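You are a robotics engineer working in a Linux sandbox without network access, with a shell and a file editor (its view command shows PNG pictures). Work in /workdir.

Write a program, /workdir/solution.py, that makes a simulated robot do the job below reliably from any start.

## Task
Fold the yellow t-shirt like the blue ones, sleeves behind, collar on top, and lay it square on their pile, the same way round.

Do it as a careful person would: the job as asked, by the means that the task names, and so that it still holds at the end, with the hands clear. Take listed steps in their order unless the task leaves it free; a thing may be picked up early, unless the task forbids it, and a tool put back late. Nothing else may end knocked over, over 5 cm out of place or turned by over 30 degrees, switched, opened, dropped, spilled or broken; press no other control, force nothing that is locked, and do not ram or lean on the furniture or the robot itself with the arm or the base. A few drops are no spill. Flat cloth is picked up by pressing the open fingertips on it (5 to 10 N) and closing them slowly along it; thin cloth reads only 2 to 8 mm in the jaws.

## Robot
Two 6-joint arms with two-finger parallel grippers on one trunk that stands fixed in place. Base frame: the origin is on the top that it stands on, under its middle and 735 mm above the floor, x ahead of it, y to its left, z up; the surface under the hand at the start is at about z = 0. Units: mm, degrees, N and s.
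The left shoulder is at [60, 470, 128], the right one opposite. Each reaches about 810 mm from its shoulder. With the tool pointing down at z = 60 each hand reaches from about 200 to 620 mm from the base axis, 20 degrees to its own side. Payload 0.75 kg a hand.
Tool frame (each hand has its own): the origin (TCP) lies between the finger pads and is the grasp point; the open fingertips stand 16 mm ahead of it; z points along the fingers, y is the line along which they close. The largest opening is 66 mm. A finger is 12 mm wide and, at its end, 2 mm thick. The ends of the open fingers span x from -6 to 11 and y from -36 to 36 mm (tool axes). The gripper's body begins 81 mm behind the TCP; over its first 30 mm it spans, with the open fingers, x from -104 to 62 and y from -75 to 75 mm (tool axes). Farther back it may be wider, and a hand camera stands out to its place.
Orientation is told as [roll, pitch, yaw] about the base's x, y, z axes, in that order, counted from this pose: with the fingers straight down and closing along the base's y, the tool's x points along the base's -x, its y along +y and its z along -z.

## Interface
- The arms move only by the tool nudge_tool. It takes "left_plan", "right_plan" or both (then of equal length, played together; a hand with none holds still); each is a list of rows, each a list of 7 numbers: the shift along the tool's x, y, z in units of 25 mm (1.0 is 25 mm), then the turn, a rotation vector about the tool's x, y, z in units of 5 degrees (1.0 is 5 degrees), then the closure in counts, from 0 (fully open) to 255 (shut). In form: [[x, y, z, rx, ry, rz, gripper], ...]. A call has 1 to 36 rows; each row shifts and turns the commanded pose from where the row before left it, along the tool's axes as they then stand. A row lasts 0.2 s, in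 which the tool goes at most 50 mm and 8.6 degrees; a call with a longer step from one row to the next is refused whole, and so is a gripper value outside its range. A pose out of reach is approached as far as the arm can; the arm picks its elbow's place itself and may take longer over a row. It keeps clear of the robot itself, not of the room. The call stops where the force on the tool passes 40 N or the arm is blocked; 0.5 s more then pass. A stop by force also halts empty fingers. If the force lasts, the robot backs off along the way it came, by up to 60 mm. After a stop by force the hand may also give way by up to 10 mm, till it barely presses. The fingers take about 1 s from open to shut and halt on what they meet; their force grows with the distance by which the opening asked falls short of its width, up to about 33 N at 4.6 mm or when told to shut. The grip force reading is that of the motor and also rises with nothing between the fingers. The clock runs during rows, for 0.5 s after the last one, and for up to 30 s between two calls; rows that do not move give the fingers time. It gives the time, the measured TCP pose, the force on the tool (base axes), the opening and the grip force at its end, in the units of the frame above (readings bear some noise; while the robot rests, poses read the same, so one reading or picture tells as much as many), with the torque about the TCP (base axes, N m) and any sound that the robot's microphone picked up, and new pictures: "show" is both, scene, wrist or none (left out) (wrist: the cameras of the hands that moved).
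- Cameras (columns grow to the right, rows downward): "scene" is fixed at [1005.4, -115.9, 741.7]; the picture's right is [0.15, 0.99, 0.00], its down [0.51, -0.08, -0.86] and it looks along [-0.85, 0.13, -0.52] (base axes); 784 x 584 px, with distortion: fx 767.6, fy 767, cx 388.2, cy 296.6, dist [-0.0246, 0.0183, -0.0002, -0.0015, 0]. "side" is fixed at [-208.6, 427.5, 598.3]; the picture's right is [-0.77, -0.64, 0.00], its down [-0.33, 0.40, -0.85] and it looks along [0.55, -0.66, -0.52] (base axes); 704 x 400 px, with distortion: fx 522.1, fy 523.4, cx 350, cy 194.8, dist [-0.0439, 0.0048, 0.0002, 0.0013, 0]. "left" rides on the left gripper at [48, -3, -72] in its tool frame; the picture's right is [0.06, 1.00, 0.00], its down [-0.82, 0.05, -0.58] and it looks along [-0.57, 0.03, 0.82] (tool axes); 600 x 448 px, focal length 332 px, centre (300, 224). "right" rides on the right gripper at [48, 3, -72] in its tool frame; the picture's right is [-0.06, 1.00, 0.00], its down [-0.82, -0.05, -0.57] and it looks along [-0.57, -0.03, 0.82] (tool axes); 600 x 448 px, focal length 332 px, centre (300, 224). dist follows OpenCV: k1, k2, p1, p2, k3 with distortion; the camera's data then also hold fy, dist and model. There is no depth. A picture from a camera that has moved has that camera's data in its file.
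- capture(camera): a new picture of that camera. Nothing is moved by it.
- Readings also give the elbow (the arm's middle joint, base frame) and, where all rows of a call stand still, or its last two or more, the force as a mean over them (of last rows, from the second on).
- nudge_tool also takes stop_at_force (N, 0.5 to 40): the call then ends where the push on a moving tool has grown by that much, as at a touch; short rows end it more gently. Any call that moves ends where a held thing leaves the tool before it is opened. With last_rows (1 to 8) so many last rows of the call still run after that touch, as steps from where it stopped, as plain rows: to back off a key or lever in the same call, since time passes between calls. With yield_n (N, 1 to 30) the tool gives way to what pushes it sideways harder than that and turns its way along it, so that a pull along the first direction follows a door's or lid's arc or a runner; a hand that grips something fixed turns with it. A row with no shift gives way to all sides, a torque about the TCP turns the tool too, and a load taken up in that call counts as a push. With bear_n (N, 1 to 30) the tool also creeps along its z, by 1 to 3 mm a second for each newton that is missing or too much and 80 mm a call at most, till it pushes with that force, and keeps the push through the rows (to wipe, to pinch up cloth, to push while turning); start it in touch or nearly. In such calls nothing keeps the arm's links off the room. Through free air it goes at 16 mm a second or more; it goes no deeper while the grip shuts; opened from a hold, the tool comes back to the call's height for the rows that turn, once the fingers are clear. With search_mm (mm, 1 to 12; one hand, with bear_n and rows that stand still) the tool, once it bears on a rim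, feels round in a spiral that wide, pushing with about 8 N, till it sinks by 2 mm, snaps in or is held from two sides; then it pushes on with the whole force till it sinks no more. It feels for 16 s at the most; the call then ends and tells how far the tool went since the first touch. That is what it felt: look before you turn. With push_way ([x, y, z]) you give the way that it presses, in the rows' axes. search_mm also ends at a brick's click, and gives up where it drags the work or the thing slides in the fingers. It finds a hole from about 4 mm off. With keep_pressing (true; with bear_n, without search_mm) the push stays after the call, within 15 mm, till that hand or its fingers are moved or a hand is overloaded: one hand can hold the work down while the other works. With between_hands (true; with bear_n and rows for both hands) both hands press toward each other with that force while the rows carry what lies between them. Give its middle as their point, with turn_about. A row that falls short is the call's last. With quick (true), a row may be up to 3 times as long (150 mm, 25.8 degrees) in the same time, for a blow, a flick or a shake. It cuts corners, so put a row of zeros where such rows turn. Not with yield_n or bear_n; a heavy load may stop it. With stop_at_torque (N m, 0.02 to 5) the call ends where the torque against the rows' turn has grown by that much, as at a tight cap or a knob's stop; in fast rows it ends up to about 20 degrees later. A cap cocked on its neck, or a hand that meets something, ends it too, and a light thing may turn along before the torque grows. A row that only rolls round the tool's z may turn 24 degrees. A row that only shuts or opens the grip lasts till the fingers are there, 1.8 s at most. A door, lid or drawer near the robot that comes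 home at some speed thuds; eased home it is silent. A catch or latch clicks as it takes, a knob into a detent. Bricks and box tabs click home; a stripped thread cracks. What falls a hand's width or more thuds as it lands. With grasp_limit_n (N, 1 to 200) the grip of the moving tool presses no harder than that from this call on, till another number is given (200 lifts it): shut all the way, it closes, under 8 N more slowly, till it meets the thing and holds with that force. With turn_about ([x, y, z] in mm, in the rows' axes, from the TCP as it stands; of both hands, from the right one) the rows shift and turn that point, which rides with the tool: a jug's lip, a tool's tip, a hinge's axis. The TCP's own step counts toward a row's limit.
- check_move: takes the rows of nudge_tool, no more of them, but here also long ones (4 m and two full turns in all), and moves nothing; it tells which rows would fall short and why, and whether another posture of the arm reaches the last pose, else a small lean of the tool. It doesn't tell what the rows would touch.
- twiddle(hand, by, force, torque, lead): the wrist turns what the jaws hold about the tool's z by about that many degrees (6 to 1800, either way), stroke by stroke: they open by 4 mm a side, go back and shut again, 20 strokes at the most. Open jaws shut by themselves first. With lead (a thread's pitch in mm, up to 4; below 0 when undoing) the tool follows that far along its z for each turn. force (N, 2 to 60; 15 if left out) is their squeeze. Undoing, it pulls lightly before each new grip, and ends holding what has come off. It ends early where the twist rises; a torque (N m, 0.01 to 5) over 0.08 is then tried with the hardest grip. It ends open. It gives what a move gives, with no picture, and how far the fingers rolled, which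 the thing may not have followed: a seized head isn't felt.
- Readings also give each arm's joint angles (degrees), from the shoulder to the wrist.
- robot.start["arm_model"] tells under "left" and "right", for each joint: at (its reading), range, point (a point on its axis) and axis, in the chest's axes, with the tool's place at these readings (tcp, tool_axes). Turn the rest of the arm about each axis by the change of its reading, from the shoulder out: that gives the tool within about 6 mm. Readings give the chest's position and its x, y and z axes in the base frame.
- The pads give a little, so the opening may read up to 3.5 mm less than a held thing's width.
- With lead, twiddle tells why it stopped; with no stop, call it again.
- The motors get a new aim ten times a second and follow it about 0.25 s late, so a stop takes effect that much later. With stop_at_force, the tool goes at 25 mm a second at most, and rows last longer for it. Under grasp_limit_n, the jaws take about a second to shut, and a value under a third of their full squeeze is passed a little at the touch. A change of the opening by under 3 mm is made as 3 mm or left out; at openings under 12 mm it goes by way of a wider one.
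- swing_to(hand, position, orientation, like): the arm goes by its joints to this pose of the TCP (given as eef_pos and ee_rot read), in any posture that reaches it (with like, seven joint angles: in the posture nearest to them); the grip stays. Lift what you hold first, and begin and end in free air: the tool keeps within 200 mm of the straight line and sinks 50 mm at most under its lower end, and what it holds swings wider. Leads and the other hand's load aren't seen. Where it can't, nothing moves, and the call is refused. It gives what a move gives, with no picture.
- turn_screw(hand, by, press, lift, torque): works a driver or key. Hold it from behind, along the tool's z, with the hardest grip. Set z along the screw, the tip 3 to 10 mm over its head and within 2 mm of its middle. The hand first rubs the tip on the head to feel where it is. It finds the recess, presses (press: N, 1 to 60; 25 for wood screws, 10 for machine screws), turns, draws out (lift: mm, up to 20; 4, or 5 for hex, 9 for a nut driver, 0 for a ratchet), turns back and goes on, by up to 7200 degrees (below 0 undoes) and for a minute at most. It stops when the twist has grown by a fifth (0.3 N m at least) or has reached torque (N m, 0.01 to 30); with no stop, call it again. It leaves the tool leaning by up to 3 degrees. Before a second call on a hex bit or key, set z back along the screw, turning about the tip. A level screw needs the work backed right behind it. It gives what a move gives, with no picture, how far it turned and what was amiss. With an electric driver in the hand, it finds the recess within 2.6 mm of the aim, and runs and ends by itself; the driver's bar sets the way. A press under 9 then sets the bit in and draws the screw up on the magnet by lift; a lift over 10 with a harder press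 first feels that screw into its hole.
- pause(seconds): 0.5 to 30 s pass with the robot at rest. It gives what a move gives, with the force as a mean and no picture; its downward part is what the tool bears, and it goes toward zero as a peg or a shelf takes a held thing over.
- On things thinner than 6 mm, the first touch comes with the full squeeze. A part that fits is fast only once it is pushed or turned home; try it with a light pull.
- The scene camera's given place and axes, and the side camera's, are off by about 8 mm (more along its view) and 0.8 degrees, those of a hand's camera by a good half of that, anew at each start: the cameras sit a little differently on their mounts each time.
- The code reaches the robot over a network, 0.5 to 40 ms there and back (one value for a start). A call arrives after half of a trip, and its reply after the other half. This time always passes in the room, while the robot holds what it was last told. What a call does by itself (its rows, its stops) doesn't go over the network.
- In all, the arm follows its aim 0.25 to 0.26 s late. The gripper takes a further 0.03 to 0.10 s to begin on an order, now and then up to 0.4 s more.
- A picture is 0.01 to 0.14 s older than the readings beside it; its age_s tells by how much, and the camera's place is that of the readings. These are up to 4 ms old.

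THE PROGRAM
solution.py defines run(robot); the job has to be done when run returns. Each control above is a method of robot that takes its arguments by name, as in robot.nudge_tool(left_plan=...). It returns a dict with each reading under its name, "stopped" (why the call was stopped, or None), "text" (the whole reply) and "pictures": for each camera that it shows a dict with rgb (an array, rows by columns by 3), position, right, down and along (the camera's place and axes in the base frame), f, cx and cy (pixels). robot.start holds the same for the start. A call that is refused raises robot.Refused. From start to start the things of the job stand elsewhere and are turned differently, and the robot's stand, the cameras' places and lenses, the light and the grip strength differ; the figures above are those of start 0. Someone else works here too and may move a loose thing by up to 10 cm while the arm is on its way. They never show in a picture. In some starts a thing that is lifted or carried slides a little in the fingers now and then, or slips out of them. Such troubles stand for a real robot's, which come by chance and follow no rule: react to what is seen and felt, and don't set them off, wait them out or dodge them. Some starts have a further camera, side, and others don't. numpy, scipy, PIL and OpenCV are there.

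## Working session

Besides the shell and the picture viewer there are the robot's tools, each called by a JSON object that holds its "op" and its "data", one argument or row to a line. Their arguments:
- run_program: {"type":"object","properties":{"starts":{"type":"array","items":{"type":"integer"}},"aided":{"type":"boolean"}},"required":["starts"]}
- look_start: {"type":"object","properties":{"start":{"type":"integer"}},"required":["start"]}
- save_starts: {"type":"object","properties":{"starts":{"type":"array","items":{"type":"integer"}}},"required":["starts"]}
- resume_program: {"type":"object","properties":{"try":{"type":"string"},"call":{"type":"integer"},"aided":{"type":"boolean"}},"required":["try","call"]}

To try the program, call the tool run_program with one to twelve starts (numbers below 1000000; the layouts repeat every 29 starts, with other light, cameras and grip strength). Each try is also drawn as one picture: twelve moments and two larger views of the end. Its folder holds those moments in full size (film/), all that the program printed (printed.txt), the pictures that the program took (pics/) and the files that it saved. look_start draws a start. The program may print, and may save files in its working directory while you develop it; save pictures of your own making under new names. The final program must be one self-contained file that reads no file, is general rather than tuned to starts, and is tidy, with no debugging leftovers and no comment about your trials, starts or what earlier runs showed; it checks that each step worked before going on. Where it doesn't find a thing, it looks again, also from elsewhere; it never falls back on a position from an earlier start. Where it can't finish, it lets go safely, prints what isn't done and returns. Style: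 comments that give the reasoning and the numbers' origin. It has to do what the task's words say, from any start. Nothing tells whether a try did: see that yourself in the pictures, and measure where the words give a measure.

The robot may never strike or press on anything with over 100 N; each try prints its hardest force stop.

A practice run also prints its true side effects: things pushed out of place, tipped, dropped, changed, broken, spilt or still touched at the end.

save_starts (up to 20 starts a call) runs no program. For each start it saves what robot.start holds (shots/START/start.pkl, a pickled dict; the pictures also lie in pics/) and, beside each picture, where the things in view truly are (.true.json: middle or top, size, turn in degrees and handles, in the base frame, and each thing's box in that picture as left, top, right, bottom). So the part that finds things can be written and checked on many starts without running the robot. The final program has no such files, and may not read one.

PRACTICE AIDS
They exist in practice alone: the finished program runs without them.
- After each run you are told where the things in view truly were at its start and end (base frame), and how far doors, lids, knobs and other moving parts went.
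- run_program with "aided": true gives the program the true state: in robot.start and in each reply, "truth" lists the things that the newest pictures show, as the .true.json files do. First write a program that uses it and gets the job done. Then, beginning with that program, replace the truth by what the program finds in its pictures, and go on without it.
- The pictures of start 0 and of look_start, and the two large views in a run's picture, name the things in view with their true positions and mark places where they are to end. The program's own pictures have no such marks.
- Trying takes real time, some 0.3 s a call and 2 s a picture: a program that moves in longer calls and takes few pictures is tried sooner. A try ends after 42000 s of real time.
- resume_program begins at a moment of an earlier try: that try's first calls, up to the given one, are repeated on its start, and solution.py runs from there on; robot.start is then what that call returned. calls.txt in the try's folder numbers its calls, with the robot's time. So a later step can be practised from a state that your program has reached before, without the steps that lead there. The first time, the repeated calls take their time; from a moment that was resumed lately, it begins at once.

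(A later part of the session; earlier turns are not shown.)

View /workdir/view/b.jpg

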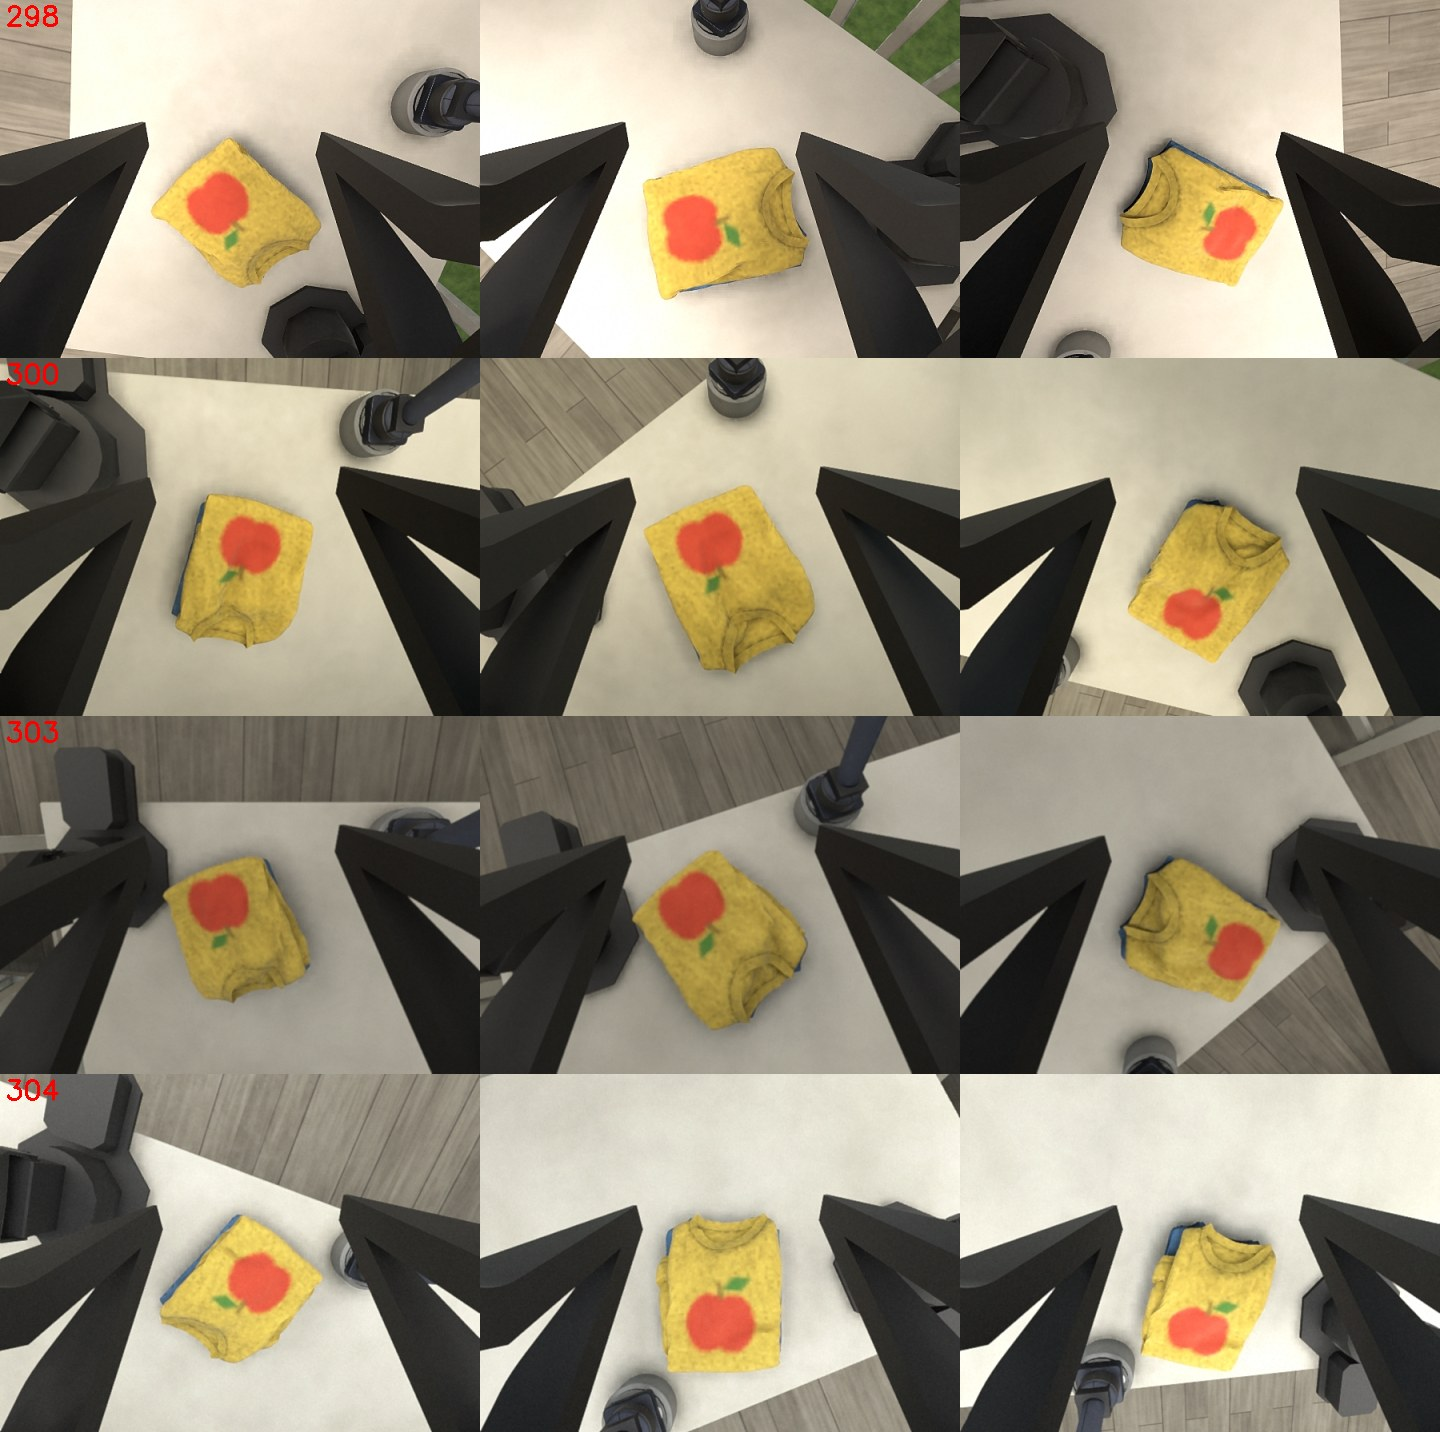

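View /workdir/view/a.jpg

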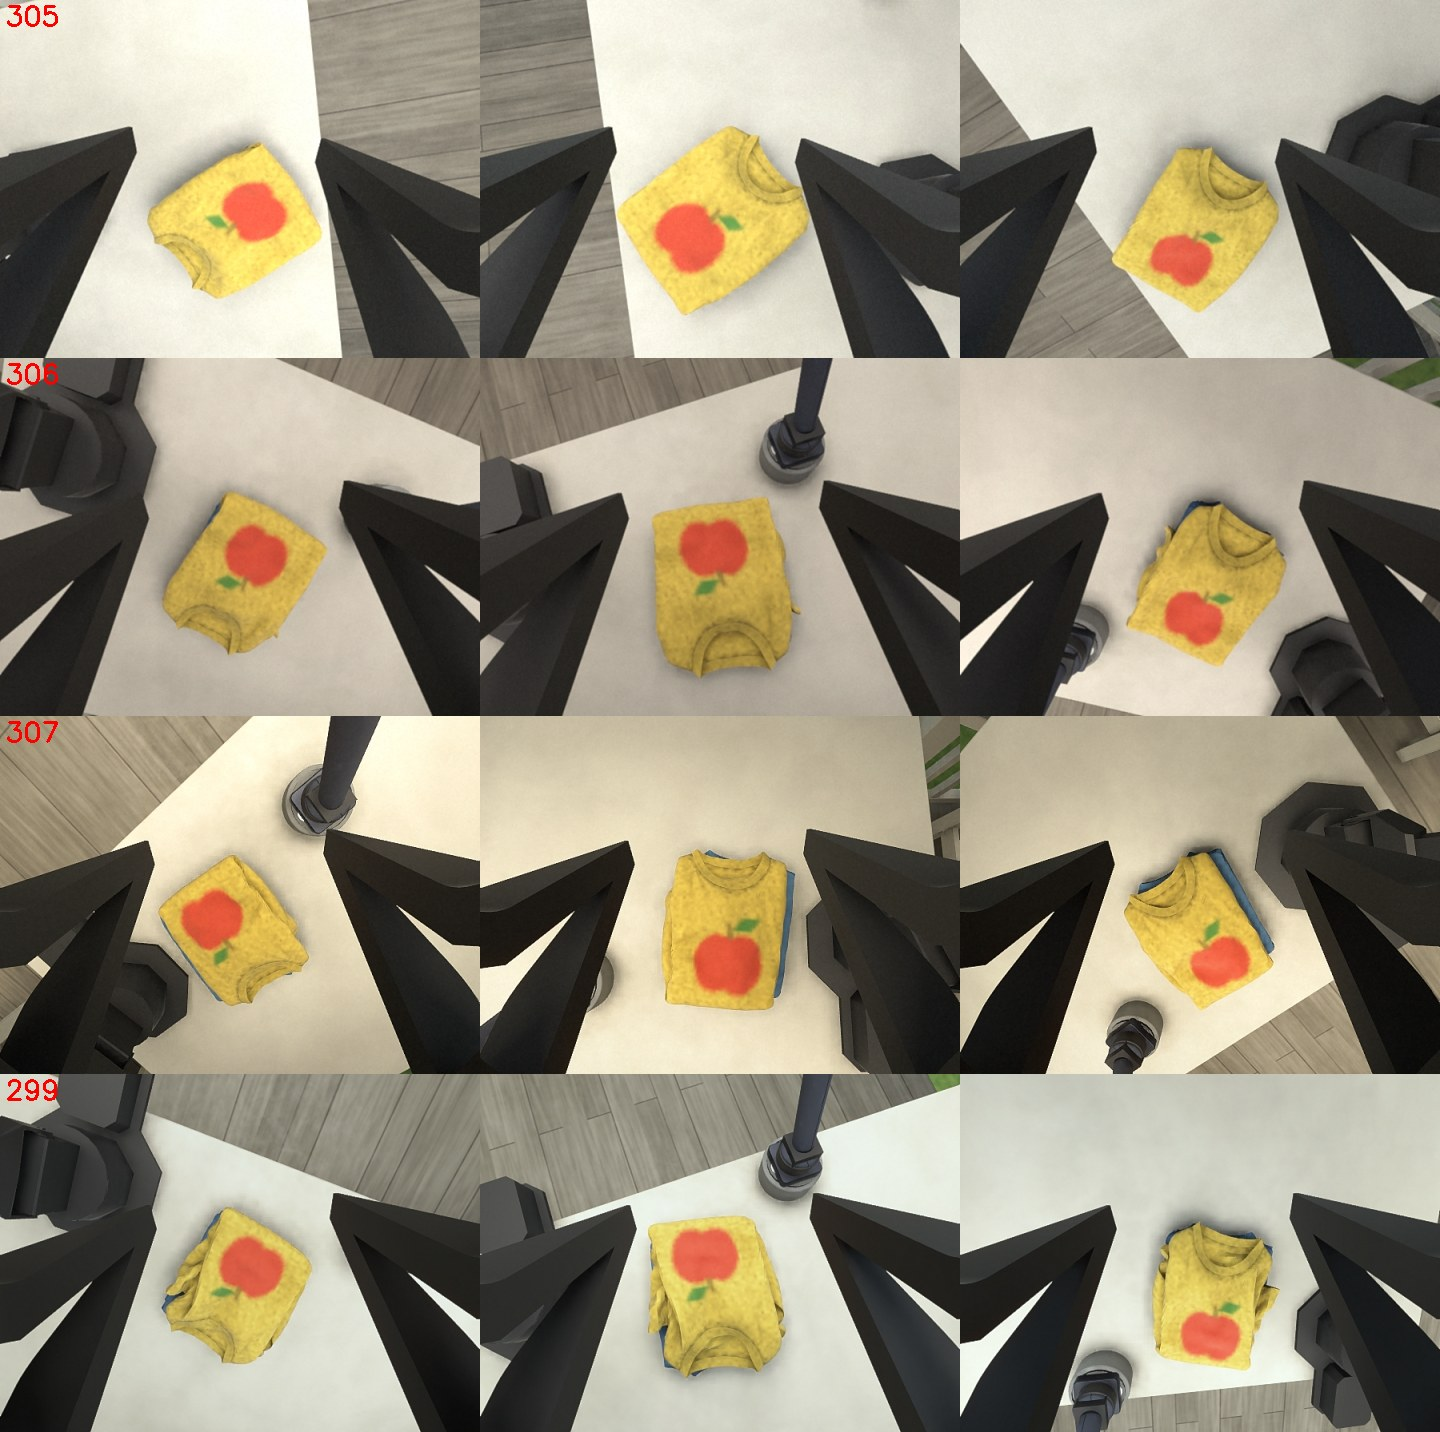

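```bash
cd /workdir; awk '$2>1040 && $2<1330' runs/033_start299/calls.txt | awk '{printf "%s:%s:%s ", $1,$2,substr($4,1,1); for(i=5;i<=NF;i++) printf "%s ",$i}' | fold -w 200; echo; cat src/d_grip.py
```

```text
547:1045.8:n 548:1046.7:n 549:1047.4:n 550:1051.3:n 551:1052.2:n 552:1054.3:n 553:1055.8:n 554:1063.8:n 555:1065.0:n 556:1065.0:c 557:1065.1:c 558:1066.8:n 559:1066.9:c 560:1066.9:c 561:1076.5:n 562:1
077.6:n 563:1078.7:n 564:1080.3:n 565:1081.8:n 566:1083.4:n 567:1084.9:n 568:1088.7:n 569:1088.7:c 570:1090.2:n 571:1090.3:c 572:1096.0:n 573:1096.0:c 574:1104.5:n 575:1105.9:n 576:1107.6:n 577:1108.4
:n 578:1109.7:n 579:1110.4:n 580:1111.2:n 581:1112.9:n 582:1115.4:n 583:1115.5:c 584:1117.0:n 585:1117.0:c 586:1122.6:n 587:1122.7:c 588:1128.7:n 589:1128.7:c 590:1128.8:c 591:1130.5:n 592:1130.6:c 59
3:1130.6:c 594:1138.5:n 595:1140.3:n 596:1143.6:n 597:1145.8:n 598:1149.9:n 599:1149.9:c 600:1155.0:n 601:1155.0:c 602:1156.4:n 603:1156.4:c 604:1162.1:n 605:1162.2:c 606:1162.2:c 607:1164.2:n 608:116
4.2:c 609:1164.2:c 610:1168.8:n 611:1168.8:c 612:1168.8:c 613:1170.6:n 614:1170.6:c 615:1170.7:c 616:1175.1:n 617:1175.1:c 618:1175.2:c 619:1177.1:n 620:1177.2:c 621:1177.2:c 622:1181.6:n 623:1181.7:c
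 624:1181.7:c 625:1183.6:n 626:1183.6:c 627:1183.6:c 628:1188.2:n 629:1188.2:c 630:1188.2:c 631:1190.0:n 632:1190.0:c 633:1190.0:c 634:1194.6:n 635:1194.6:c 636:1194.7:c 637:1196.4:n 638:1196.5:c 639:
1196.5:c 640:1200.9:n 641:1200.9:c 642:1201.0:c 643:1202.7:n 644:1202.7:c 645:1202.8:c 646:1207.0:n 647:1207.0:c 648:1207.1:c 649:1209.0:n 650:1209.0:c 651:1209.0:c 652:1213.5:n 653:1213.5:c 654:1213.
5:c 655:1215.3:n 656:1215.3:c 657:1215.4:c 658:1219.9:n 659:1219.9:c 660:1219.9:c 661:1221.7:n 662:1221.7:c 663:1221.8:c 664:1226.2:n 665:1226.2:c 666:1226.3:c 667:1228.0:n 668:1228.1:c 669:1228.1:c 6
70:1232.6:n 671:1232.6:c 672:1232.7:c 673:1234.6:n 674:1234.7:c 675:1234.7:c 676:1239.0:n 677:1239.0:c 678:1239.1:c 679:1240.8:n 680:1240.9:c 681:1240.9:c 682:1245.3:n 683:1245.3:c 684:1245.4:c 685:12
47.1:n 686:1247.2:c 687:1247.2:c 688:1251.6:n 689:1251.6:c 690:1251.7:c 691:1253.4:n 692:1253.5:c 693:1253.5:c 694:1258.0:n 695:1258.0:c 696:1258.1:c 697:1259.8:n 698:1259.9:c 699:1259.9:c 700:1264.1:
n 701:1264.1:c 702:1264.2:c 703:1265.9:n 704:1266.0:c 705:1266.0:c 706:1270.5:n 707:1270.5:c 708:1270.6:c 709:1272.3:n 710:1272.3:c 711:1272.4:c 712:1276.8:n 713:1276.8:c 714:1276.8:c 715:1278.6:n 716
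:1278.6:c 717:1278.7:c 718:1283.1:n 719:1283.1:c 720:1283.1:c 721:1284.9:n 722:1284.9:c 723:1285.0:c 724:1289.4:n 725:1289.4:c 726:1289.5:c 727:1291.2:n 728:1291.2:c 729:1291.3:c 730:1295.5:n 731:1295
.5:c 732:1295.5:c 733:1297.3:n 734:1297.3:c 735:1297.4:c 736:1301.7:n 737:1301.8:c 738:1301.8:c 739:1303.5:n 740:1303.6:c 741:1303.6:c 742:1307.9:n 743:1307.9:c 744:1308.0:c 745:1309.7:n 746:1309.8:c 
747:1309.8:c 748:1314.1:n 749:1314.1:c 750:1314.1:c 751:1315.9:n 752:1315.9:c 753:1316.0:c 754:1320.3:n 755:1320.3:c 756:1320.3:c 757:1322.1:n 758:1322.1:c 759:1322.2:c 760:1326.5:n 761:1326.6:c 762:1
326.6:c 763:1328.4:n 764:1328.4:c 765:1328.4:c 


# ----------------------------------------------------------- fingertip paths

SHUT = 255
# How closely a stop's pitch and its closing direction are kept.
LOOSE, EASY, FIRM, LEVEL, EXACT = (0.3, 0.3), (1, 1), (4, 4), (100, 12), (100, 100)


def stop(xy, z, closing, pitch=0.0, firmness=LOOSE, lean=0.0):
    """A point on a path of the fingertips. The fingers close along the compass bearing closing; with
    a pitch they also point that way, by so many degrees from straight down, with a lean to its left."""
    return np.array([xy[0], xy[1], z, closing, pitch, lean, *np.log(firmness)])


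def stop_axes(point):
    return turn(Z, point[3] - 90) @ turn(X, point[4]) @ turn(Y, point[5]) @ FINGERS_DOWN


# How the tool may depart from a stop's axes to reach it: lean (about the closing direction,
# which keeps both tips level), pitch and closing direction, each with the hand either way round.
TILTS = (-70, -57, -45, -34, -24, -15, -7, 0, 7, 15, 24, 34, 45, 57, 70)
DEPARTURES = np.array(list(itertools.product(TILTS, TILTS, (-45, -22, 0, 22, 45))), float)
DEPARTURE_AXES = [turn(Z, DEPARTURES[:, 2] + flip) @ turn(Y, DEPARTURES[:, 0]) @ turn(X, DEPARTURES[:, 1])
                  for flip in (0, 180)]
AWKWARD, IMPOSSIBLE = 300.0, 1000.0       # costs of a plan
FENCE_OUT, FENCE_UP = 70.0, 300.0


def short_of(value, wanted):
    return np.maximum(wanted - value, 0)


def postures(hand, point, table, other_arm):
    """The best joint angles that bring the fingertips to a stop, and their costs."""
    found = []
    for departure in DEPARTURE_AXES:
        axes = stop_axes(point) @ departure
        q = inverse(hand, point[:3] - TIP * axes[..., 2], axes)
        cost = (DEPARTURES / 30) ** 2 @ [0.6 + abs(point[5]) / 5, *np.exp(point[6:])]
        # Pitched more, one open fingertip stands so high that the cloth slides through under it.
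        cost += IMPOSSIBLE * (np.abs(DEPARTURES[:, 1]) > 7) * (point[6] > np.log(LEVEL[0] / 2))
        # Near a straight elbow the joints' friction reads as tens of newtons and stops the arm.
        cost += (short_of(q[:, 2], 55) / 12) ** 2 + (short_of(slack(q), 12) / 6) ** 2 + IMPOSSIBLE * (slack(q) < 3)
        best = np.argsort(cost)[:160]
        found.append((q[best], cost[best]))
    q, cost = (np.concatenate(column) for column in zip(*found))
    fingertips, balls = np.split(arm_balls(hand, q)[:, :-5], [1], axis=1)
    room, over_table = gap(balls, np.vstack([table.balls, other_arm])), (balls[..., 2] - balls[..., 3]).min(1)
    room = np.minimum(room, gap(fingertips, FIXED_BALLS) - 8)
    # Furniture or a railing may stand close by, so low down the arm stays over the table.
    fenced = np.maximum(table.inside(balls[..., :2]) + FENCE_OUT, balls[..., 2] - FENCE_UP) - balls[..., 3]
    room = np.minimum(room, fenced.min(1))
    cost += (short_of(room, 35) / 10) ** 2 + (short_of(over_table, 16) / 6) ** 2
    return q, cost + IMPOSSIBLE * ((room < 5) | (over_table < 8))


def cheapest_path(hand, points, table, other_arm, start):
    """One posture for each point, chosen for the whole path at once (dynamic programming),
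    so that no wrist joint runs into its end with the cloth in the hand."""
    stages = [postures(hand, point, table, balls) for point, balls in zip(points, other_arm)]
    if start is not None:
        stages[0] = start[None], np.zeros(1)
    total, back = stages[0][1], []
    for (before, _), (q, cost) in zip(stages, stages[1:]):
        change = (before ** 2).sum(1)[:, None] + (q ** 2).sum(1) - 2 * before @ q.T
        ways = total[:, None] + change / 20 ** 2 + IMPOSSIBLE * (change > 75 ** 2)
        back.append(ways.argmin(0))
        total = ways.min(0) + cost
    chosen = [total.argmin()]
    for pointers in back[::-1]:
        chosen.append(pointers[chosen[-1]])
    return np.array([q[i] for (q, _), i in zip(stages, chosen[::-1])]), total.min()


def tip_of(hand, q):
    p, axes = forward(hand, q)
    return p + TIP * axes[..., 2]


def tips(arms):
    return {hand: tip_of(hand, arms.joints(hand)) for hand in HANDS}


class Plan:
    """Joint paths that take one or both hands' fingertips through lists of stops, together.
    A hand without stops is taken to rest. start: the joint angles at the first stops, if given."""

    def __init__(self, stops, table, start=None, spacing=40.0):
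        self.stops = {hand: np.array(way) for hand, way in stops.items()}
        lengths = np.max([np.linalg.norm(np.diff(way[:, :5] * [1, 1, 1, 2, 2], axis=0), axis=1)
                          for way in self.stops.values()], axis=0)
        self.marks = np.r_[0, np.cumsum(np.maximum(np.ceil(lengths / spacing), 1))].astype(int)
        points = {hand: np.stack([np.interp(np.arange(self.marks[-1] + 1), self.marks, column) for column in way.T], 1)
                  for hand, way in self.stops.items()}
        self.cost = np.inf
        for order in itertools.permutations(stops):
            other = OTHER[order[0]]
            # The hand that is planned first leaves room for an upright other hand.
            others = [np.array([[*(p[:3] + UP * up), 40] for up in (50, 110, 180)]) for p in points[other]] \
                if other in stops else [arm_balls(other, REST_POSE)] * (self.marks[-1] + 1)
            paths, costs = {}, {}
            # If the second hand then finds no room, the first one gives way in a second round.
            for again in range(len(order)):
                if not again or IMPOSSIBLE <= costs[order[1]] and costs[order[0]] < IMPOSSIBLE:
                    for hand in order:
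                        first = start and start[hand]
                        paths[hand], costs[hand] = cheapest_path(hand, points[hand], table, others, first)
                        others = arm_balls(hand, paths[hand])
            if sum(costs.values()) < self.cost:
                self.paths, self.cost = paths, sum(costs.values())
        self.done = 0

    def follow(self, arms, upto=-1, **options):
        """Moves on to the stop of that number. If cloth slips or a row falls a little short, the
        call ends early; the move then goes on from there, and the next look shows what came of it."""
        end = self.marks[upto]
        for _ in range(4):
            ahead = {hand: path[min(self.done + 1, end):end + 1] for hand, path in self.paths.items()}
            if arms.play(ahead, **options):
                self.done = end
                return
            if arms.met_something():
                break
            misses = np.max([np.linalg.norm(tip_of(hand, path[self.done:end + 1]) - tips(arms)[hand], axis=1)
                             for hand, path in self.paths.items()], axis=0)
            if misses[-1] < 15:
                self.done = end
                return
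            self.done += misses.argmin()
        raise Trouble("a hand could not follow its path")

    def retreat(self, arms, upto):
        """Goes back the way it came, which is known to be free."""
        arms.play({hand: path[self.marks[upto]:self.done + 1][::-1] for hand, path in self.paths.items()})
        self.done = self.marks[upto]

    def settle(self, arms, within=2.5):
        """Friction leaves the hands some mm short after a move; up to two more take that out."""
        goals = {hand: path[self.done] for hand, path in self.paths.items()}
        for _ in range(2):
            if max(np.linalg.norm(tip_of(hand, q) - tips(arms)[hand]) for hand, q in goals.items()) > within:
                arms.play({hand: [q] for hand, q in goals.items()})


# ---------------------------------------------------------------- gripping

def closure_for(opening):
    return int(round(255 * (1 - opening / 66.0)))


HOVER = 110.0
PINCHED = 3       # the number of the stop at which a plan that begins with approach() has the cloth


def approach(xy, closing, z=0.0):
    """The stops down to a pinch, with both fingertips level."""
    return [stop(xy, z + up, closing, 0, firmness)
            for up, firmness in ((HOVER, FIRM), (35, LEVEL), (14, LEVEL), (3, LEVEL))]


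def withdrawal(xy, z, closing, pitch, away):
    """The stops at which cloth is let go and the fingers are drawn off it, by away (mm in x and y)
    as far as there is room for that."""
    away = away * np.clip((free_room(xy + away) - 45) / 30, 0, 1)
    return [stop(xy, z, closing, pitch, FIRM), stop(xy + away, z + 35, closing, pitch, EASY),
            stop(xy + away, z + HOVER - 10, closing, pitch * 0.6)]


LET_GO = -3       # the number of the stop at which a plan that ends with withdrawal() lets go
EMPTY = 1.0       # mm; shut fingers read less with nothing in them, and about 2 or more with cloth


class Bench:
    """The robot at its table, with what it saw there last."""

    def __init__(self, robot):
        self.arms = Arms(robot)
        self.eyes = Eyes(self.arms)
        self.table = self.mask = self.outline = self.printed = self.height = None
        self.home = None        # where the pile stood before it was first pushed

    def get_ready(self):
        views = self.eyes.calibrate() + self.eyes.survey()
        close = self.eyes.inspect(Pile(views).frame)
        self.table = Table(table_limits(views[-4:]), Pile(close))

    def look(self, height=4.0, views=None):
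        """Finds the shirt, whose outline lies at this height, and the pile, which may have been moved."""
        views = views or self.eyes.survey()
        if area(footprint(views, "shirt", height)) < 90 ** 2:
            views = views + self.eyes.tour_round()
        self.mask, self.height = footprint(views, "shirt", height), height
        if area(self.mask) < 90 ** 2:
            raise Trouble("the yellow shirt is not in view")
        pile = self.table.pile
        if area(footprint(views, "blue", pile.height)) > 0.9 * pile.area:
            self.find_pile(views, pile.frame.v)
        # Pinches are chosen on this outline; a fingertip comes down 10 mm outside it and needs the bare table.
        free = self.mask & (self.table.room > 18) & (self.table.inside(MAP_POINTS) > 12)
        self.outline = rim(free if area(free) > 60 ** 2 else self.mask)
        self.printed = footprint(views, "printed", height)

    def find_pile(self, views, forward, kind="blue"):
        self.table.pile.find(views, forward, kind)
        self.table = Table(self.table.limits, self.table.pile)

    def face_up(self):
        return area(self.printed) > 35 ** 2

    def on_pile(self):
        return area(self.mask & self.table.pile.mask) > 90 ** 2

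    def is_packet(self):
        return area(self.mask) < 1.8 * self.table.pile.area

    def plan(self, ways, spacing=25.0, table=None):
        """The cheapest way to share one or two lists of stops between the hands."""
        return min((Plan(dict(zip(hands, ways)), table or self.table, spacing=spacing)
                    for hands in itertools.permutations(HANDS, len(ways))), key=lambda plan: plan.cost)

    def unlike(self, hand, xy):
        """The share of the surroundings of a place that this hand's camera sees otherwise than at
        the last look. Near the outline the cloth's thickness misleads, so that is left out."""
        view, = self.eyes.mark([self.arms.shoot(hand)])
        seen, quality = project(view, view.shirt, self.height)
        near = np.linalg.norm(MAP_POINTS - xy, axis=2) < 70
        judged = (quality > 0) & near & (np.abs(signed_distance(self.mask)) > 12)
        return ((seen > 0.5) != self.mask)[judged].sum() / max(judged.sum(), 500)

    def go_to_start(self, plan):
        if plan.cost >= IMPOSSIBLE:
            raise Trouble("the shirt is out of reach")
        goals = {hand: plan.paths[hand][0] if hand in plan.paths else REST_POSE for hand in HANDS}
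        travel(self.arms, goals, HOVER - 10)

    def pinch(self, plan, opening, look=True, least=EMPTY):
        """Presses the open fingertips on the cloth with 7 N, as the task says, and closes them.
        look: first makes sure that the shirt still lies as it did at the last look.
        least: the thickness of cloth that each hand has to hold."""
        arms = self.arms
        self.go_to_start(plan)
        if look and max(self.unlike(hand, way[0, :2]) for hand, way in plan.stops.items()) > 0.3:
            raise Trouble("the shirt has been moved")
        ajar = {hand: closure_for(opening) for hand in plan.paths}
        plan.follow(arms, 1, closure=ajar)
        plan.follow(arms, 2)
        plan.settle(arms)
        plan.follow(arms, PINCHED)
        arms.still(ajar, 2, bear_n=7.0)
        arms.still({hand: SHUT for hand in ajar}, bear_n=7.0)
        if min(arms.width(hand) for hand in ajar) < least:
            plan.retreat(arms, PINCHED - 1)       # on the table, the fingers would jam as they open
            arms.still({hand: closure_for(25) for hand in ajar})
            plan.retreat(arms, 0)
            raise Trouble("a pinch came up empty")

    def lay_down(self, plan, opening=22.0):
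        """Goes on to the plan's end. The fingers open only a little, so that they do not sweep the cloth."""
        plan.follow(self.arms, LET_GO)
        plan.settle(self.arms, 4.0)
        self.arms.still({hand: closure_for(opening) for hand in plan.paths})
        plan.follow(self.arms)

    def let_go(self):
        """After a trouble: lowers what the hands still hold, opens them and lifts them clear."""
        arms = self.arms

        def level(hands, z):
            goals = {}
            for hand in hands:
                p, axes = arms.pose(hand)
                goal = at(p, z + (self.table.pile.height if self.table and sample(self.table.room, p[:2]) < 30 else 0))
                if slack(inverse(hand, goal, axes)) > -10:
                    goals[hand] = goal, axes
            return goals and arms.line(goals)

        shut = [hand for hand in HANDS if arms.closure[hand] == SHUT]
        level([hand for hand in shut if arms.pose(hand)[0][2] > 120 and arms.width(hand) >= EMPTY], 80.0)
        if shut:
            arms.still({hand: closure_for(25) for hand in shut})
        level([hand for hand in HANDS if arms.pose(hand)[0][2] < HOVER], HOVER + TIP)


def pull_taut(arms, widest, force=5.0):
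    """Draws the hands apart, in turn, until the cloth between them pulls back. Returns their distance."""
    for hand in itertools.islice(itertools.cycle(HANDS), 8):
        before = tips(arms)
        outward = unit(at(before[hand] - before[OTHER[hand]]))
        way = [float(v) for v in outward @ arms.pose(hand)[1]]
        arms.still({hand: SHUT}, 12, bear_n=force, push_way=way)
        after = tips(arms)
        apart = np.linalg.norm(after["left"] - after["right"])
        if (after[hand] - before[hand]) @ outward < 8 or apart > widest or min(map(arms.width, HANDS)) < EMPTY / 2:
            break
    return apart
```

```bash
cd /workdir; cat src/c_move.py
```

```text
# ------------------------------------------------------------------ moving

# Poses (joint angles, the same for both arms) that spread each joint widely while the
# camera keeps the middle of the table in view: that tells the zero errors apart.
CALIBRATION_POSES = np.array([
    [40, 15, 65, 15, 105, -30], [85, 5, 50, -50, 110, -115], [75, -50, 140, -30, 45, -65],
    [85, -30, 115, -50, 65, -60], [-30, -50, 140, 80, 110, 90], [-10, 5, 75, 75, 100, 120],
    [20, 15, 85, 60, 85, 125], [50, -30, 130, 35, 40, 100], [55, -35, 125, 50, 35, 125],
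    [25, -60, 150, 65, 40, 140]], float)
# Poses from which the two cameras between them see the whole table past their fingers.
SURVEY_POSES = np.array([[69, -15, 77, -18, 83, -139], [50, -10, 77, -29, 97, -125]], float)
# Out of the way: over the table's end, fingers 300 mm up.
REST_POSE = np.array([15, -20, 90, 0, 95, 0], float)


def clearance(joints, floor):
    """The least room that the arms have: to each other, the robot's fixed parts, and a
    level floor at this height."""
    balls = {hand: arm_balls(hand, q) for hand, q in joints.items()}
    room = [gap(*balls.values())] if len(balls) > 1 else []
    for b in balls.values():
        room += [gap(b[:-5], FIXED_BALLS), (b[:-5, 2] - b[:-5, 3]).min() - floor]
    return min(room)


def travel(arms, goals, floor=110.0, retries=3):
    """Takes empty hands to joint angles through free air and opens them: straight there if that is
    clear, else one after the other, else by way of the rest pose."""
    now = {hand: arms.joints(hand) for hand in HANDS}
    end = {**now, **goals}

    def resting(pose, hands):
        # The wrist may go on rolling toward its goal meanwhile.
        return {h: np.r_[REST_POSE[:5], (now[h][5] + end[h][5]) / 2] if h in hands else pose[h] for h in HANDS}

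    routes = [[end]] + [[{**now, hand: end[hand]}, end] for hand in goals]
    routes += [[resting(now, goals), end]] + [[resting(now, HANDS), end]]
    routes += [[resting(now, HANDS), resting(end, [hand]), end] for hand in HANDS]

    def room(route):
        return min(clearance({h: a[h] + (b[h] - a[h]) * t for h in HANDS}, floor)
                   for a, b in zip([now] + route, route) for t in np.linspace(0, 1, 9))

    enough = min(15.0, clearance(now, floor) - 3, clearance(end, floor) - 3)
    route = next((r for r in routes if room(r) >= enough), None) or max(routes, key=room)
    moving = [h for h in HANDS if arms.closure[h] or any(np.abs(pose[h] - now[h]).max() > 0.5 for pose in route)]
    if moving and not arms.play({h: [pose[h] for pose in route] for h in moving}, {h: 0 for h in moving}):
        # Close to its body the robot bends the rows to keep clear; from there the way is planned anew.
        if arms.met_something() or not retries:
            raise Trouble("an arm was stopped on its way")
        travel(arms, goals, floor, retries - 1)


class Eyes:
    """Takes the hand pictures."""

    def __init__(self, arms):
        self.arms = arms
        self.fingers = {}

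    def mark(self, views):
        for hand in HANDS:
            if hand not in self.fingers:
                self.fingers[hand] = own_fingers([v for v in views if v.hand == hand])
        for view in views:
            mark_clear(self.arms, view, self.fingers[view.hand])
            mark_colours(view)
        return views

    def tour(self, poses, cameras=HANDS):
        views = []
        for goals in poses:
            travel(self.arms, goals)
            views += [self.arms.shoot(hand) for hand in cameras]
        return self.mark(views)

    def tour_round(self):
        return self.tour([{hand: q for hand in HANDS} for q in CALIBRATION_POSES])

    def calibrate(self):
        views = self.tour_round()
        calibrate(self.arms, views)
        return views

    def survey(self):
        return self.tour([{hand: q for hand in HANDS} for q in SURVEY_POSES])

    def inspect(self, frame):
        """Three pictures of the pile from the nearer arm: from above its middle and above two opposite
        corners. Seen from straight above, an edge shows in its true place whatever its height."""
        hand = min(HANDS, key=lambda h: np.linalg.norm(frame.origin - shoulder(h)[:2]))

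        def above(u, v):
            """The cheapest free pose with the camera over this place, and its cost."""
            options = []
            for shift, height, top in itertools.product(((0, 0), (80, 0), (-80, 0), (0, 80), (0, -80)), (450, 390),
                                                        range(0, 360, 20)):
                # Aimed 70 mm beyond, the pile shows where the gap between the fingers is wide.
                q = inverse(hand, *camera_pose(hand, at(frame.place((u, v)) + shift, height),
                                               at(frame.origin + 70 * heading(top)), top))
                if slack(q) >= 5:
                    options.append((np.linalg.norm(shift) / 20 + (450 - height) / 60 + (abs(q[5]) + abs(q[3])) / 90,
                                    {hand: q, OTHER[hand]: REST_POSE}))
            options.sort(key=lambda option: option[0])
            return next((option for option in options if clearance(option[1], 130) > 20), (100.0, None))

        poses = min(([above(-u, -135), above(0, 0), above(u, 135)] for u in (-115, 115)),
                    key=lambda diagonal: sum(cost for cost, _ in diagonal))
        return self.tour([pose for _, pose in poses if pose], [hand])
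```

```bash
cd /workdir; cat src/g_pile.py
```

```text
# --------------------------------------------------------- sliding the pile
# A packet keeps its shape only while both hands hold it, and the pile may stand beyond one
# hand's reach. Then the pile is slid to where both reach it, and back again with the shirt on it.

# Pushes: the side that leads (degrees from the collar), the way's length, and how far the pile turns on it.
PUSHES = np.array(list(itertools.product(
    (0, 90, 180, 270), (15, 25, 35, 50, 65, 80, 100, 125, 150, 175, 200, 230, 260),
    (-40, -32, -25, -19, -14, -10, -6, -3, 0, 3, 6, 10, 14, 19, 25, 32, 40))), float)
SQUARE = np.array(list(itertools.product(np.linspace(-0.5, 0.5, 5), repeat=2)))


def placed(centres, directions, points):
    """Where points (u, v) lie on the table for many frames at once."""
    v = np.moveaxis(heading(directions), 0, -1)[..., None, :]
    points = np.asarray(points, float)
    return centres[..., None, :] + points[:, :1] * v[..., ::-1] * [1, -1] + points[:, 1:] * v


def pushes(table, centre, direction, room):
    """All pushes from this place of the pile: their costs, the ways of the fingertips and their bearings,
    and the pile's middles and bearings at the end. room: the top view of the distance to obstacles."""
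    pile = table.pile
    side, length, turned = PUSHES.T[..., None]
    directions = direction + turned * np.linspace(0, 1, 7)
    steps = np.moveaxis(heading((directions[:, 1:] + directions[:, :-1]) / 2 + side) * length / 6, 0, -1)
    centres = centre + np.cumsum(np.pad(steps, ((0, 0), (1, 0), (0, 0))), axis=1)
    # The pile goes square to the pushed face, and turns the faster the farther from its middle it is pushed.
    depth = np.where(side % 180, pile.width, pile.length) / 2
    breadth = (pile.width + pile.length) / 2 - depth
    # Its friction acts as if at a radius of 135 mm, or 173 lengthwise. The open fingertips span 33 mm to each side.
    lever = np.where(side % 180, 135, 173) ** 2 * np.radians(turned) / length
    aside = np.clip(lever, 48 - breadth, breadth - 48)
    ahead = np.moveaxis(heading(directions + side), 0, -1)
    fingers = centres - depth[..., None] * ahead + aside[..., None] * ahead[..., ::-1] * [1, -1]
    edges = placed(centres, directions, SQUARE * [pile.width, pile.length])
    clear = np.minimum(sample(room, edges), table.inside(edges) + 10).min(2)
    cost = 1 + (length / 300 + (turned / 40) ** 2 + IMPOSSIBLE * (np.abs(lever - aside) > 10))[:, 0]
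    cost += (short_of(clear.min(1), min(15, clear[0, 0])) / 3) ** 2 + (short_of(clear[:, -1], 15) / 8) ** 2
    # The hand comes down 30 mm behind the pile, and its wrist leans farther back.
    behind = fingers - 30 * ahead
    cost += (short_of(sample(room, behind[:, 0]), 45) / 6) ** 2 + (short_of(free_room(behind).min(1), 65) / 6) ** 2
    cost += np.min([reach_cost(hand, fingers - 60 * ahead).max(1) for hand in HANDS], axis=0) / 3
    return cost, fingers, directions + side, centres[:, -1], directions[:, -1]


def poke(xy, z, way):
    """A stop at which the open fingers, side by side, touch a place from behind. They lean so that only
    their tips touch. A fingertip's side lies 7 mm from its middle."""
    return stop(xy - 7 * heading(way), z, way - 90, 0, EXACT, 25)


def pushing_stops(fingers, ways):
    """At 14 mm up the fingers push the lowest shirt, and the others ride on it."""
    def behind(i, back, z):
        return poke(fingers[i] - back * heading(ways[i]), z, ways[i])

    return [behind(0, 28, HOVER + 20), behind(0, 24, 30), behind(0, 22, 14)] + \
        [behind(i, 0, 14) for i in range(len(fingers))] + [behind(-1, 25, 18), behind(-1, 35, HOVER + 20)]


def pushing_plan(bench, room, judge):
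    """The first of up to three pushes that bring the pile to the best place (a beam search), and
    the frame that it should end in. judge: the cost of the pile's middles and bearings."""
    table = Table(bench.table.limits, bench.table.pile, pushing=True)
    cost, fingers, ways, centres, directions = pushes(table, table.pile.frame.origin, bearing(table.pile.frame.v), room)
    total = cost + judge(centres, directions)
    # A row for each place reached: the number of the first push, the cost so far, x, y and the bearing.
    reached, promise = np.c_[np.arange(len(cost)), cost, centres, directions], total.copy()
    for _ in range(2):
        # Of places that lie close together only the best goes on, so that detours are tried too.
        reached = reached[np.argsort(promise + 5 * reached[:, 1])]
        kept, onward = np.sort(np.unique(np.rint(reached[:, 2:] / [45, 45, 14]), axis=0, return_index=True)[1])[:70], []
        for first, spent, x, y, direction in reached[kept]:
            cost, _, _, *ends = pushes(table, np.array([x, y]), direction, room)
            onward.append(np.c_[np.full(len(cost), first), spent + cost, ends[0], ends[1]])
        reached = np.vstack(onward)
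        promise = reached[:, 1] + judge(reached[:, 2:4], reached[:, 4])
        np.minimum.at(total, reached[:, 0].astype(int), promise)
    for i in np.argsort(total)[:10]:
        plan = bench.plan([pushing_stops(fingers[i], ways[i])], 25.0, table)
        if plan.cost < AWKWARD:
            return plan, Frame(centres[i], heading(directions[i]))
    raise Trouble("no hand can get behind the pile")


def push(bench, judge):
    """Pushes the pile once, with the shirt if that lies on it, and finds it again."""
    pile, loaded = bench.table.pile, bench.on_pile()
    bench.home = bench.home or pile.frame
    # Where the pile stood at first there is room for it, however close that is to an arm's plate.
    stood = (np.abs(bench.home.local(MAP_POINTS)) < [pile.width / 2 + 8, pile.length / 2 + 8]).all(2)
    room = np.maximum(free_room(MAP_POINTS), np.where(stood, 15, -np.inf))
    plan, end = pushing_plan(bench, room if loaded else np.minimum(room, signed_distance(bench.mask)), judge)
    arms = bench.arms
    bench.go_to_start(plan)
    try:
        plan.follow(arms, 2)
        plan.settle(arms)
        plan.follow(arms, -3, step=15.0)
        plan.follow(arms)
    except Trouble:
        bench.let_go()
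    bench.find_pile(bench.eyes.inspect(end), end.v + pile.frame.v, "cloth" if loaded else "blue")
    if loaded:
        bench.mask = pile.mask


def laying_cost(centres, directions):
    """How awkward it is for the two hands to lay the packet on a pile in these frames."""
    cost = (near_bearing(directions, 0, 180) / 22) ** 4
    # Beside the shoulders a hand needs room to tuck them in.
    cost = cost + (short_of(free_room(placed(centres, directions, [(-140, 80), (140, 80)])).min(-1), 65) / 4) ** 2
    for hand in HANDS:
        held = np.where((np.cos(np.radians(directions)) * SIDE[hand] > 0)[..., None, None],
                        *(placed(centres, directions, [(u, -105), (u, 125)]) for u in (-70, 70)))
        cost = cost + (reach_cost(hand, held) + (short_of(free_room(held), 70) / 8) ** 2
                       + (short_of(held[..., 0], 60) / 10) ** 2).sum(-1)
    return 2 * np.sqrt(cost)


def distance_from(home, centres, directions):
    """How far a pile in these frames is from its place, in mm; a degree counts as 2.5 mm."""
    return np.hypot(np.linalg.norm(centres - home.origin, axis=-1), 2.5 * near_bearing(directions - bearing(home.v), 0))


def pile_is_home(bench, near=20.0):
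    frame = bench.home and bench.table.pile.frame
    return not frame or distance_from(bench.home, frame.origin, bearing(frame.v)) < near


def bring_back(bench):
    """Slides the pile back to within 20 mm of where it stood. After a few pushes, more of the 50 mm
    that the task allows will do."""
    def judge(centres, directions):       # the last 15 mm are not worth another push
        return np.hypot(distance_from(bench.home, centres, directions), 20) / 3

    bench.look(bench.table.pile.height)
    for near in (20, 20, 24, 28, 32, 34, 36, 36):
        try:
            push(bench, judge)
        except Trouble:
            bench.let_go()
        if pile_is_home(bench, near):
            return


def make_room(bench):
    """Slides the pile aside if it stands where the shirt has to be spread. Tells whether it did."""
    pile = bench.table.pile

    def in_the_way(centres, directions):
        covered = placed(centres, directions, SQUARE * [pile.width, pile.length])
        return short_of(np.abs(covered[..., 1]).min(-1), 190) / 6

    if bench.on_pile():
        # Taken off the pile, a packet falls any way, and to sort it out the hands need 110 mm on that side.
        crowded = bench.is_packet() and np.abs(MAP_POINTS[pile.mask][:, 1]).min() < 110
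    else:
        # Beyond this cost, a hand misses a sleeve or a corner of the hem.
        crowded = lay_spots(bench.table, BODY_WIDTH - 10, BODY_LENGTH - 15, SLANTS + against(pile), True)[0][0] > 30
    if crowded:
        push(bench, in_the_way)
    return crowded


def feel_top(bench):
    """Touches the pile to learn its height better than the pictures tell it."""
    pile, arms = bench.table.pile, bench.arms
    plan = bench.plan([approach(pile.frame.origin, bearing(pile.frame.v), pile.top + 8)])
    bench.go_to_start(plan)
    plan.follow(arms, 2)
    plan.follow(arms)
    hand, = plan.paths
    arms.still({hand: 0}, 12, bear_n=4.0)
    pile.top = np.clip(tips(arms)[hand][2], pile.height, pile.height + 20)
    plan.retreat(arms, 0)


def stack(bench, forward):
    """Turns the packet over onto the pile, which is first brought within easy reach."""
    pile = bench.table.pile
    for attempt in range(6):
        if laying_cost(pile.frame.origin, bearing(pile.frame.v)) < 16 + 4 * attempt \
                and turning_plan(bench, forward, 32).cost < AWKWARD:
            break
        push(bench, laying_cost)
    feel_top(bench)

    def act(bite):
        bench.find_pile(bench.eyes.inspect(pile.frame), pile.frame.v)
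        plan = turning_plan(bench, forward, bite + 8)
        # With under 5 mm in the fingers a side flap is not held and falls open; that is worth a second try.
        bench.pinch(plan, bite + 24, least=5.0 if bite == BITES[0] else EMPTY)
        plan.follow(bench.arms, PINCHED + 3)
        plan.settle(bench.arms)       # meanwhile it stops swinging
        bench.lay_down(plan, 28.0)       # the thick fold swells as it is let go

    until_done(bench, act, bench.on_pile, "the packet could not be picked up", 12.0)


def pat_down(bench):
    """Presses the laid fold flat with both hands, which takes out the dents of the pinches. They go
    straight down, since a stroke would drag the top layer aside. The eight layers take up some 12 mm."""
    pile, arms = bench.table.pile, bench.arms
    presses = [(45, HOVER), (45, 55), (45, 11), (45, 65), (65, 60), (65, 11), (65, 55), (65, HOVER)]
    plan = bench.plan([[stop(pile.frame.place((side * u, 44 - pile.length / 2)), pile.top + z, bearing(pile.frame.v),
                             0, LEVEL if z < HOVER else FIRM) for u, z in presses] for side in (-1, 1)])
    try:
        bench.go_to_start(plan)
        for low in (2, 5):
            plan.follow(arms, low - 1, closure={hand: closure_for(44) for hand in HANDS}, step=25.0)
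            plan.follow(arms, low, step=12.0)
        plan.follow(arms)
    except Trouble:
        bench.let_go()
```

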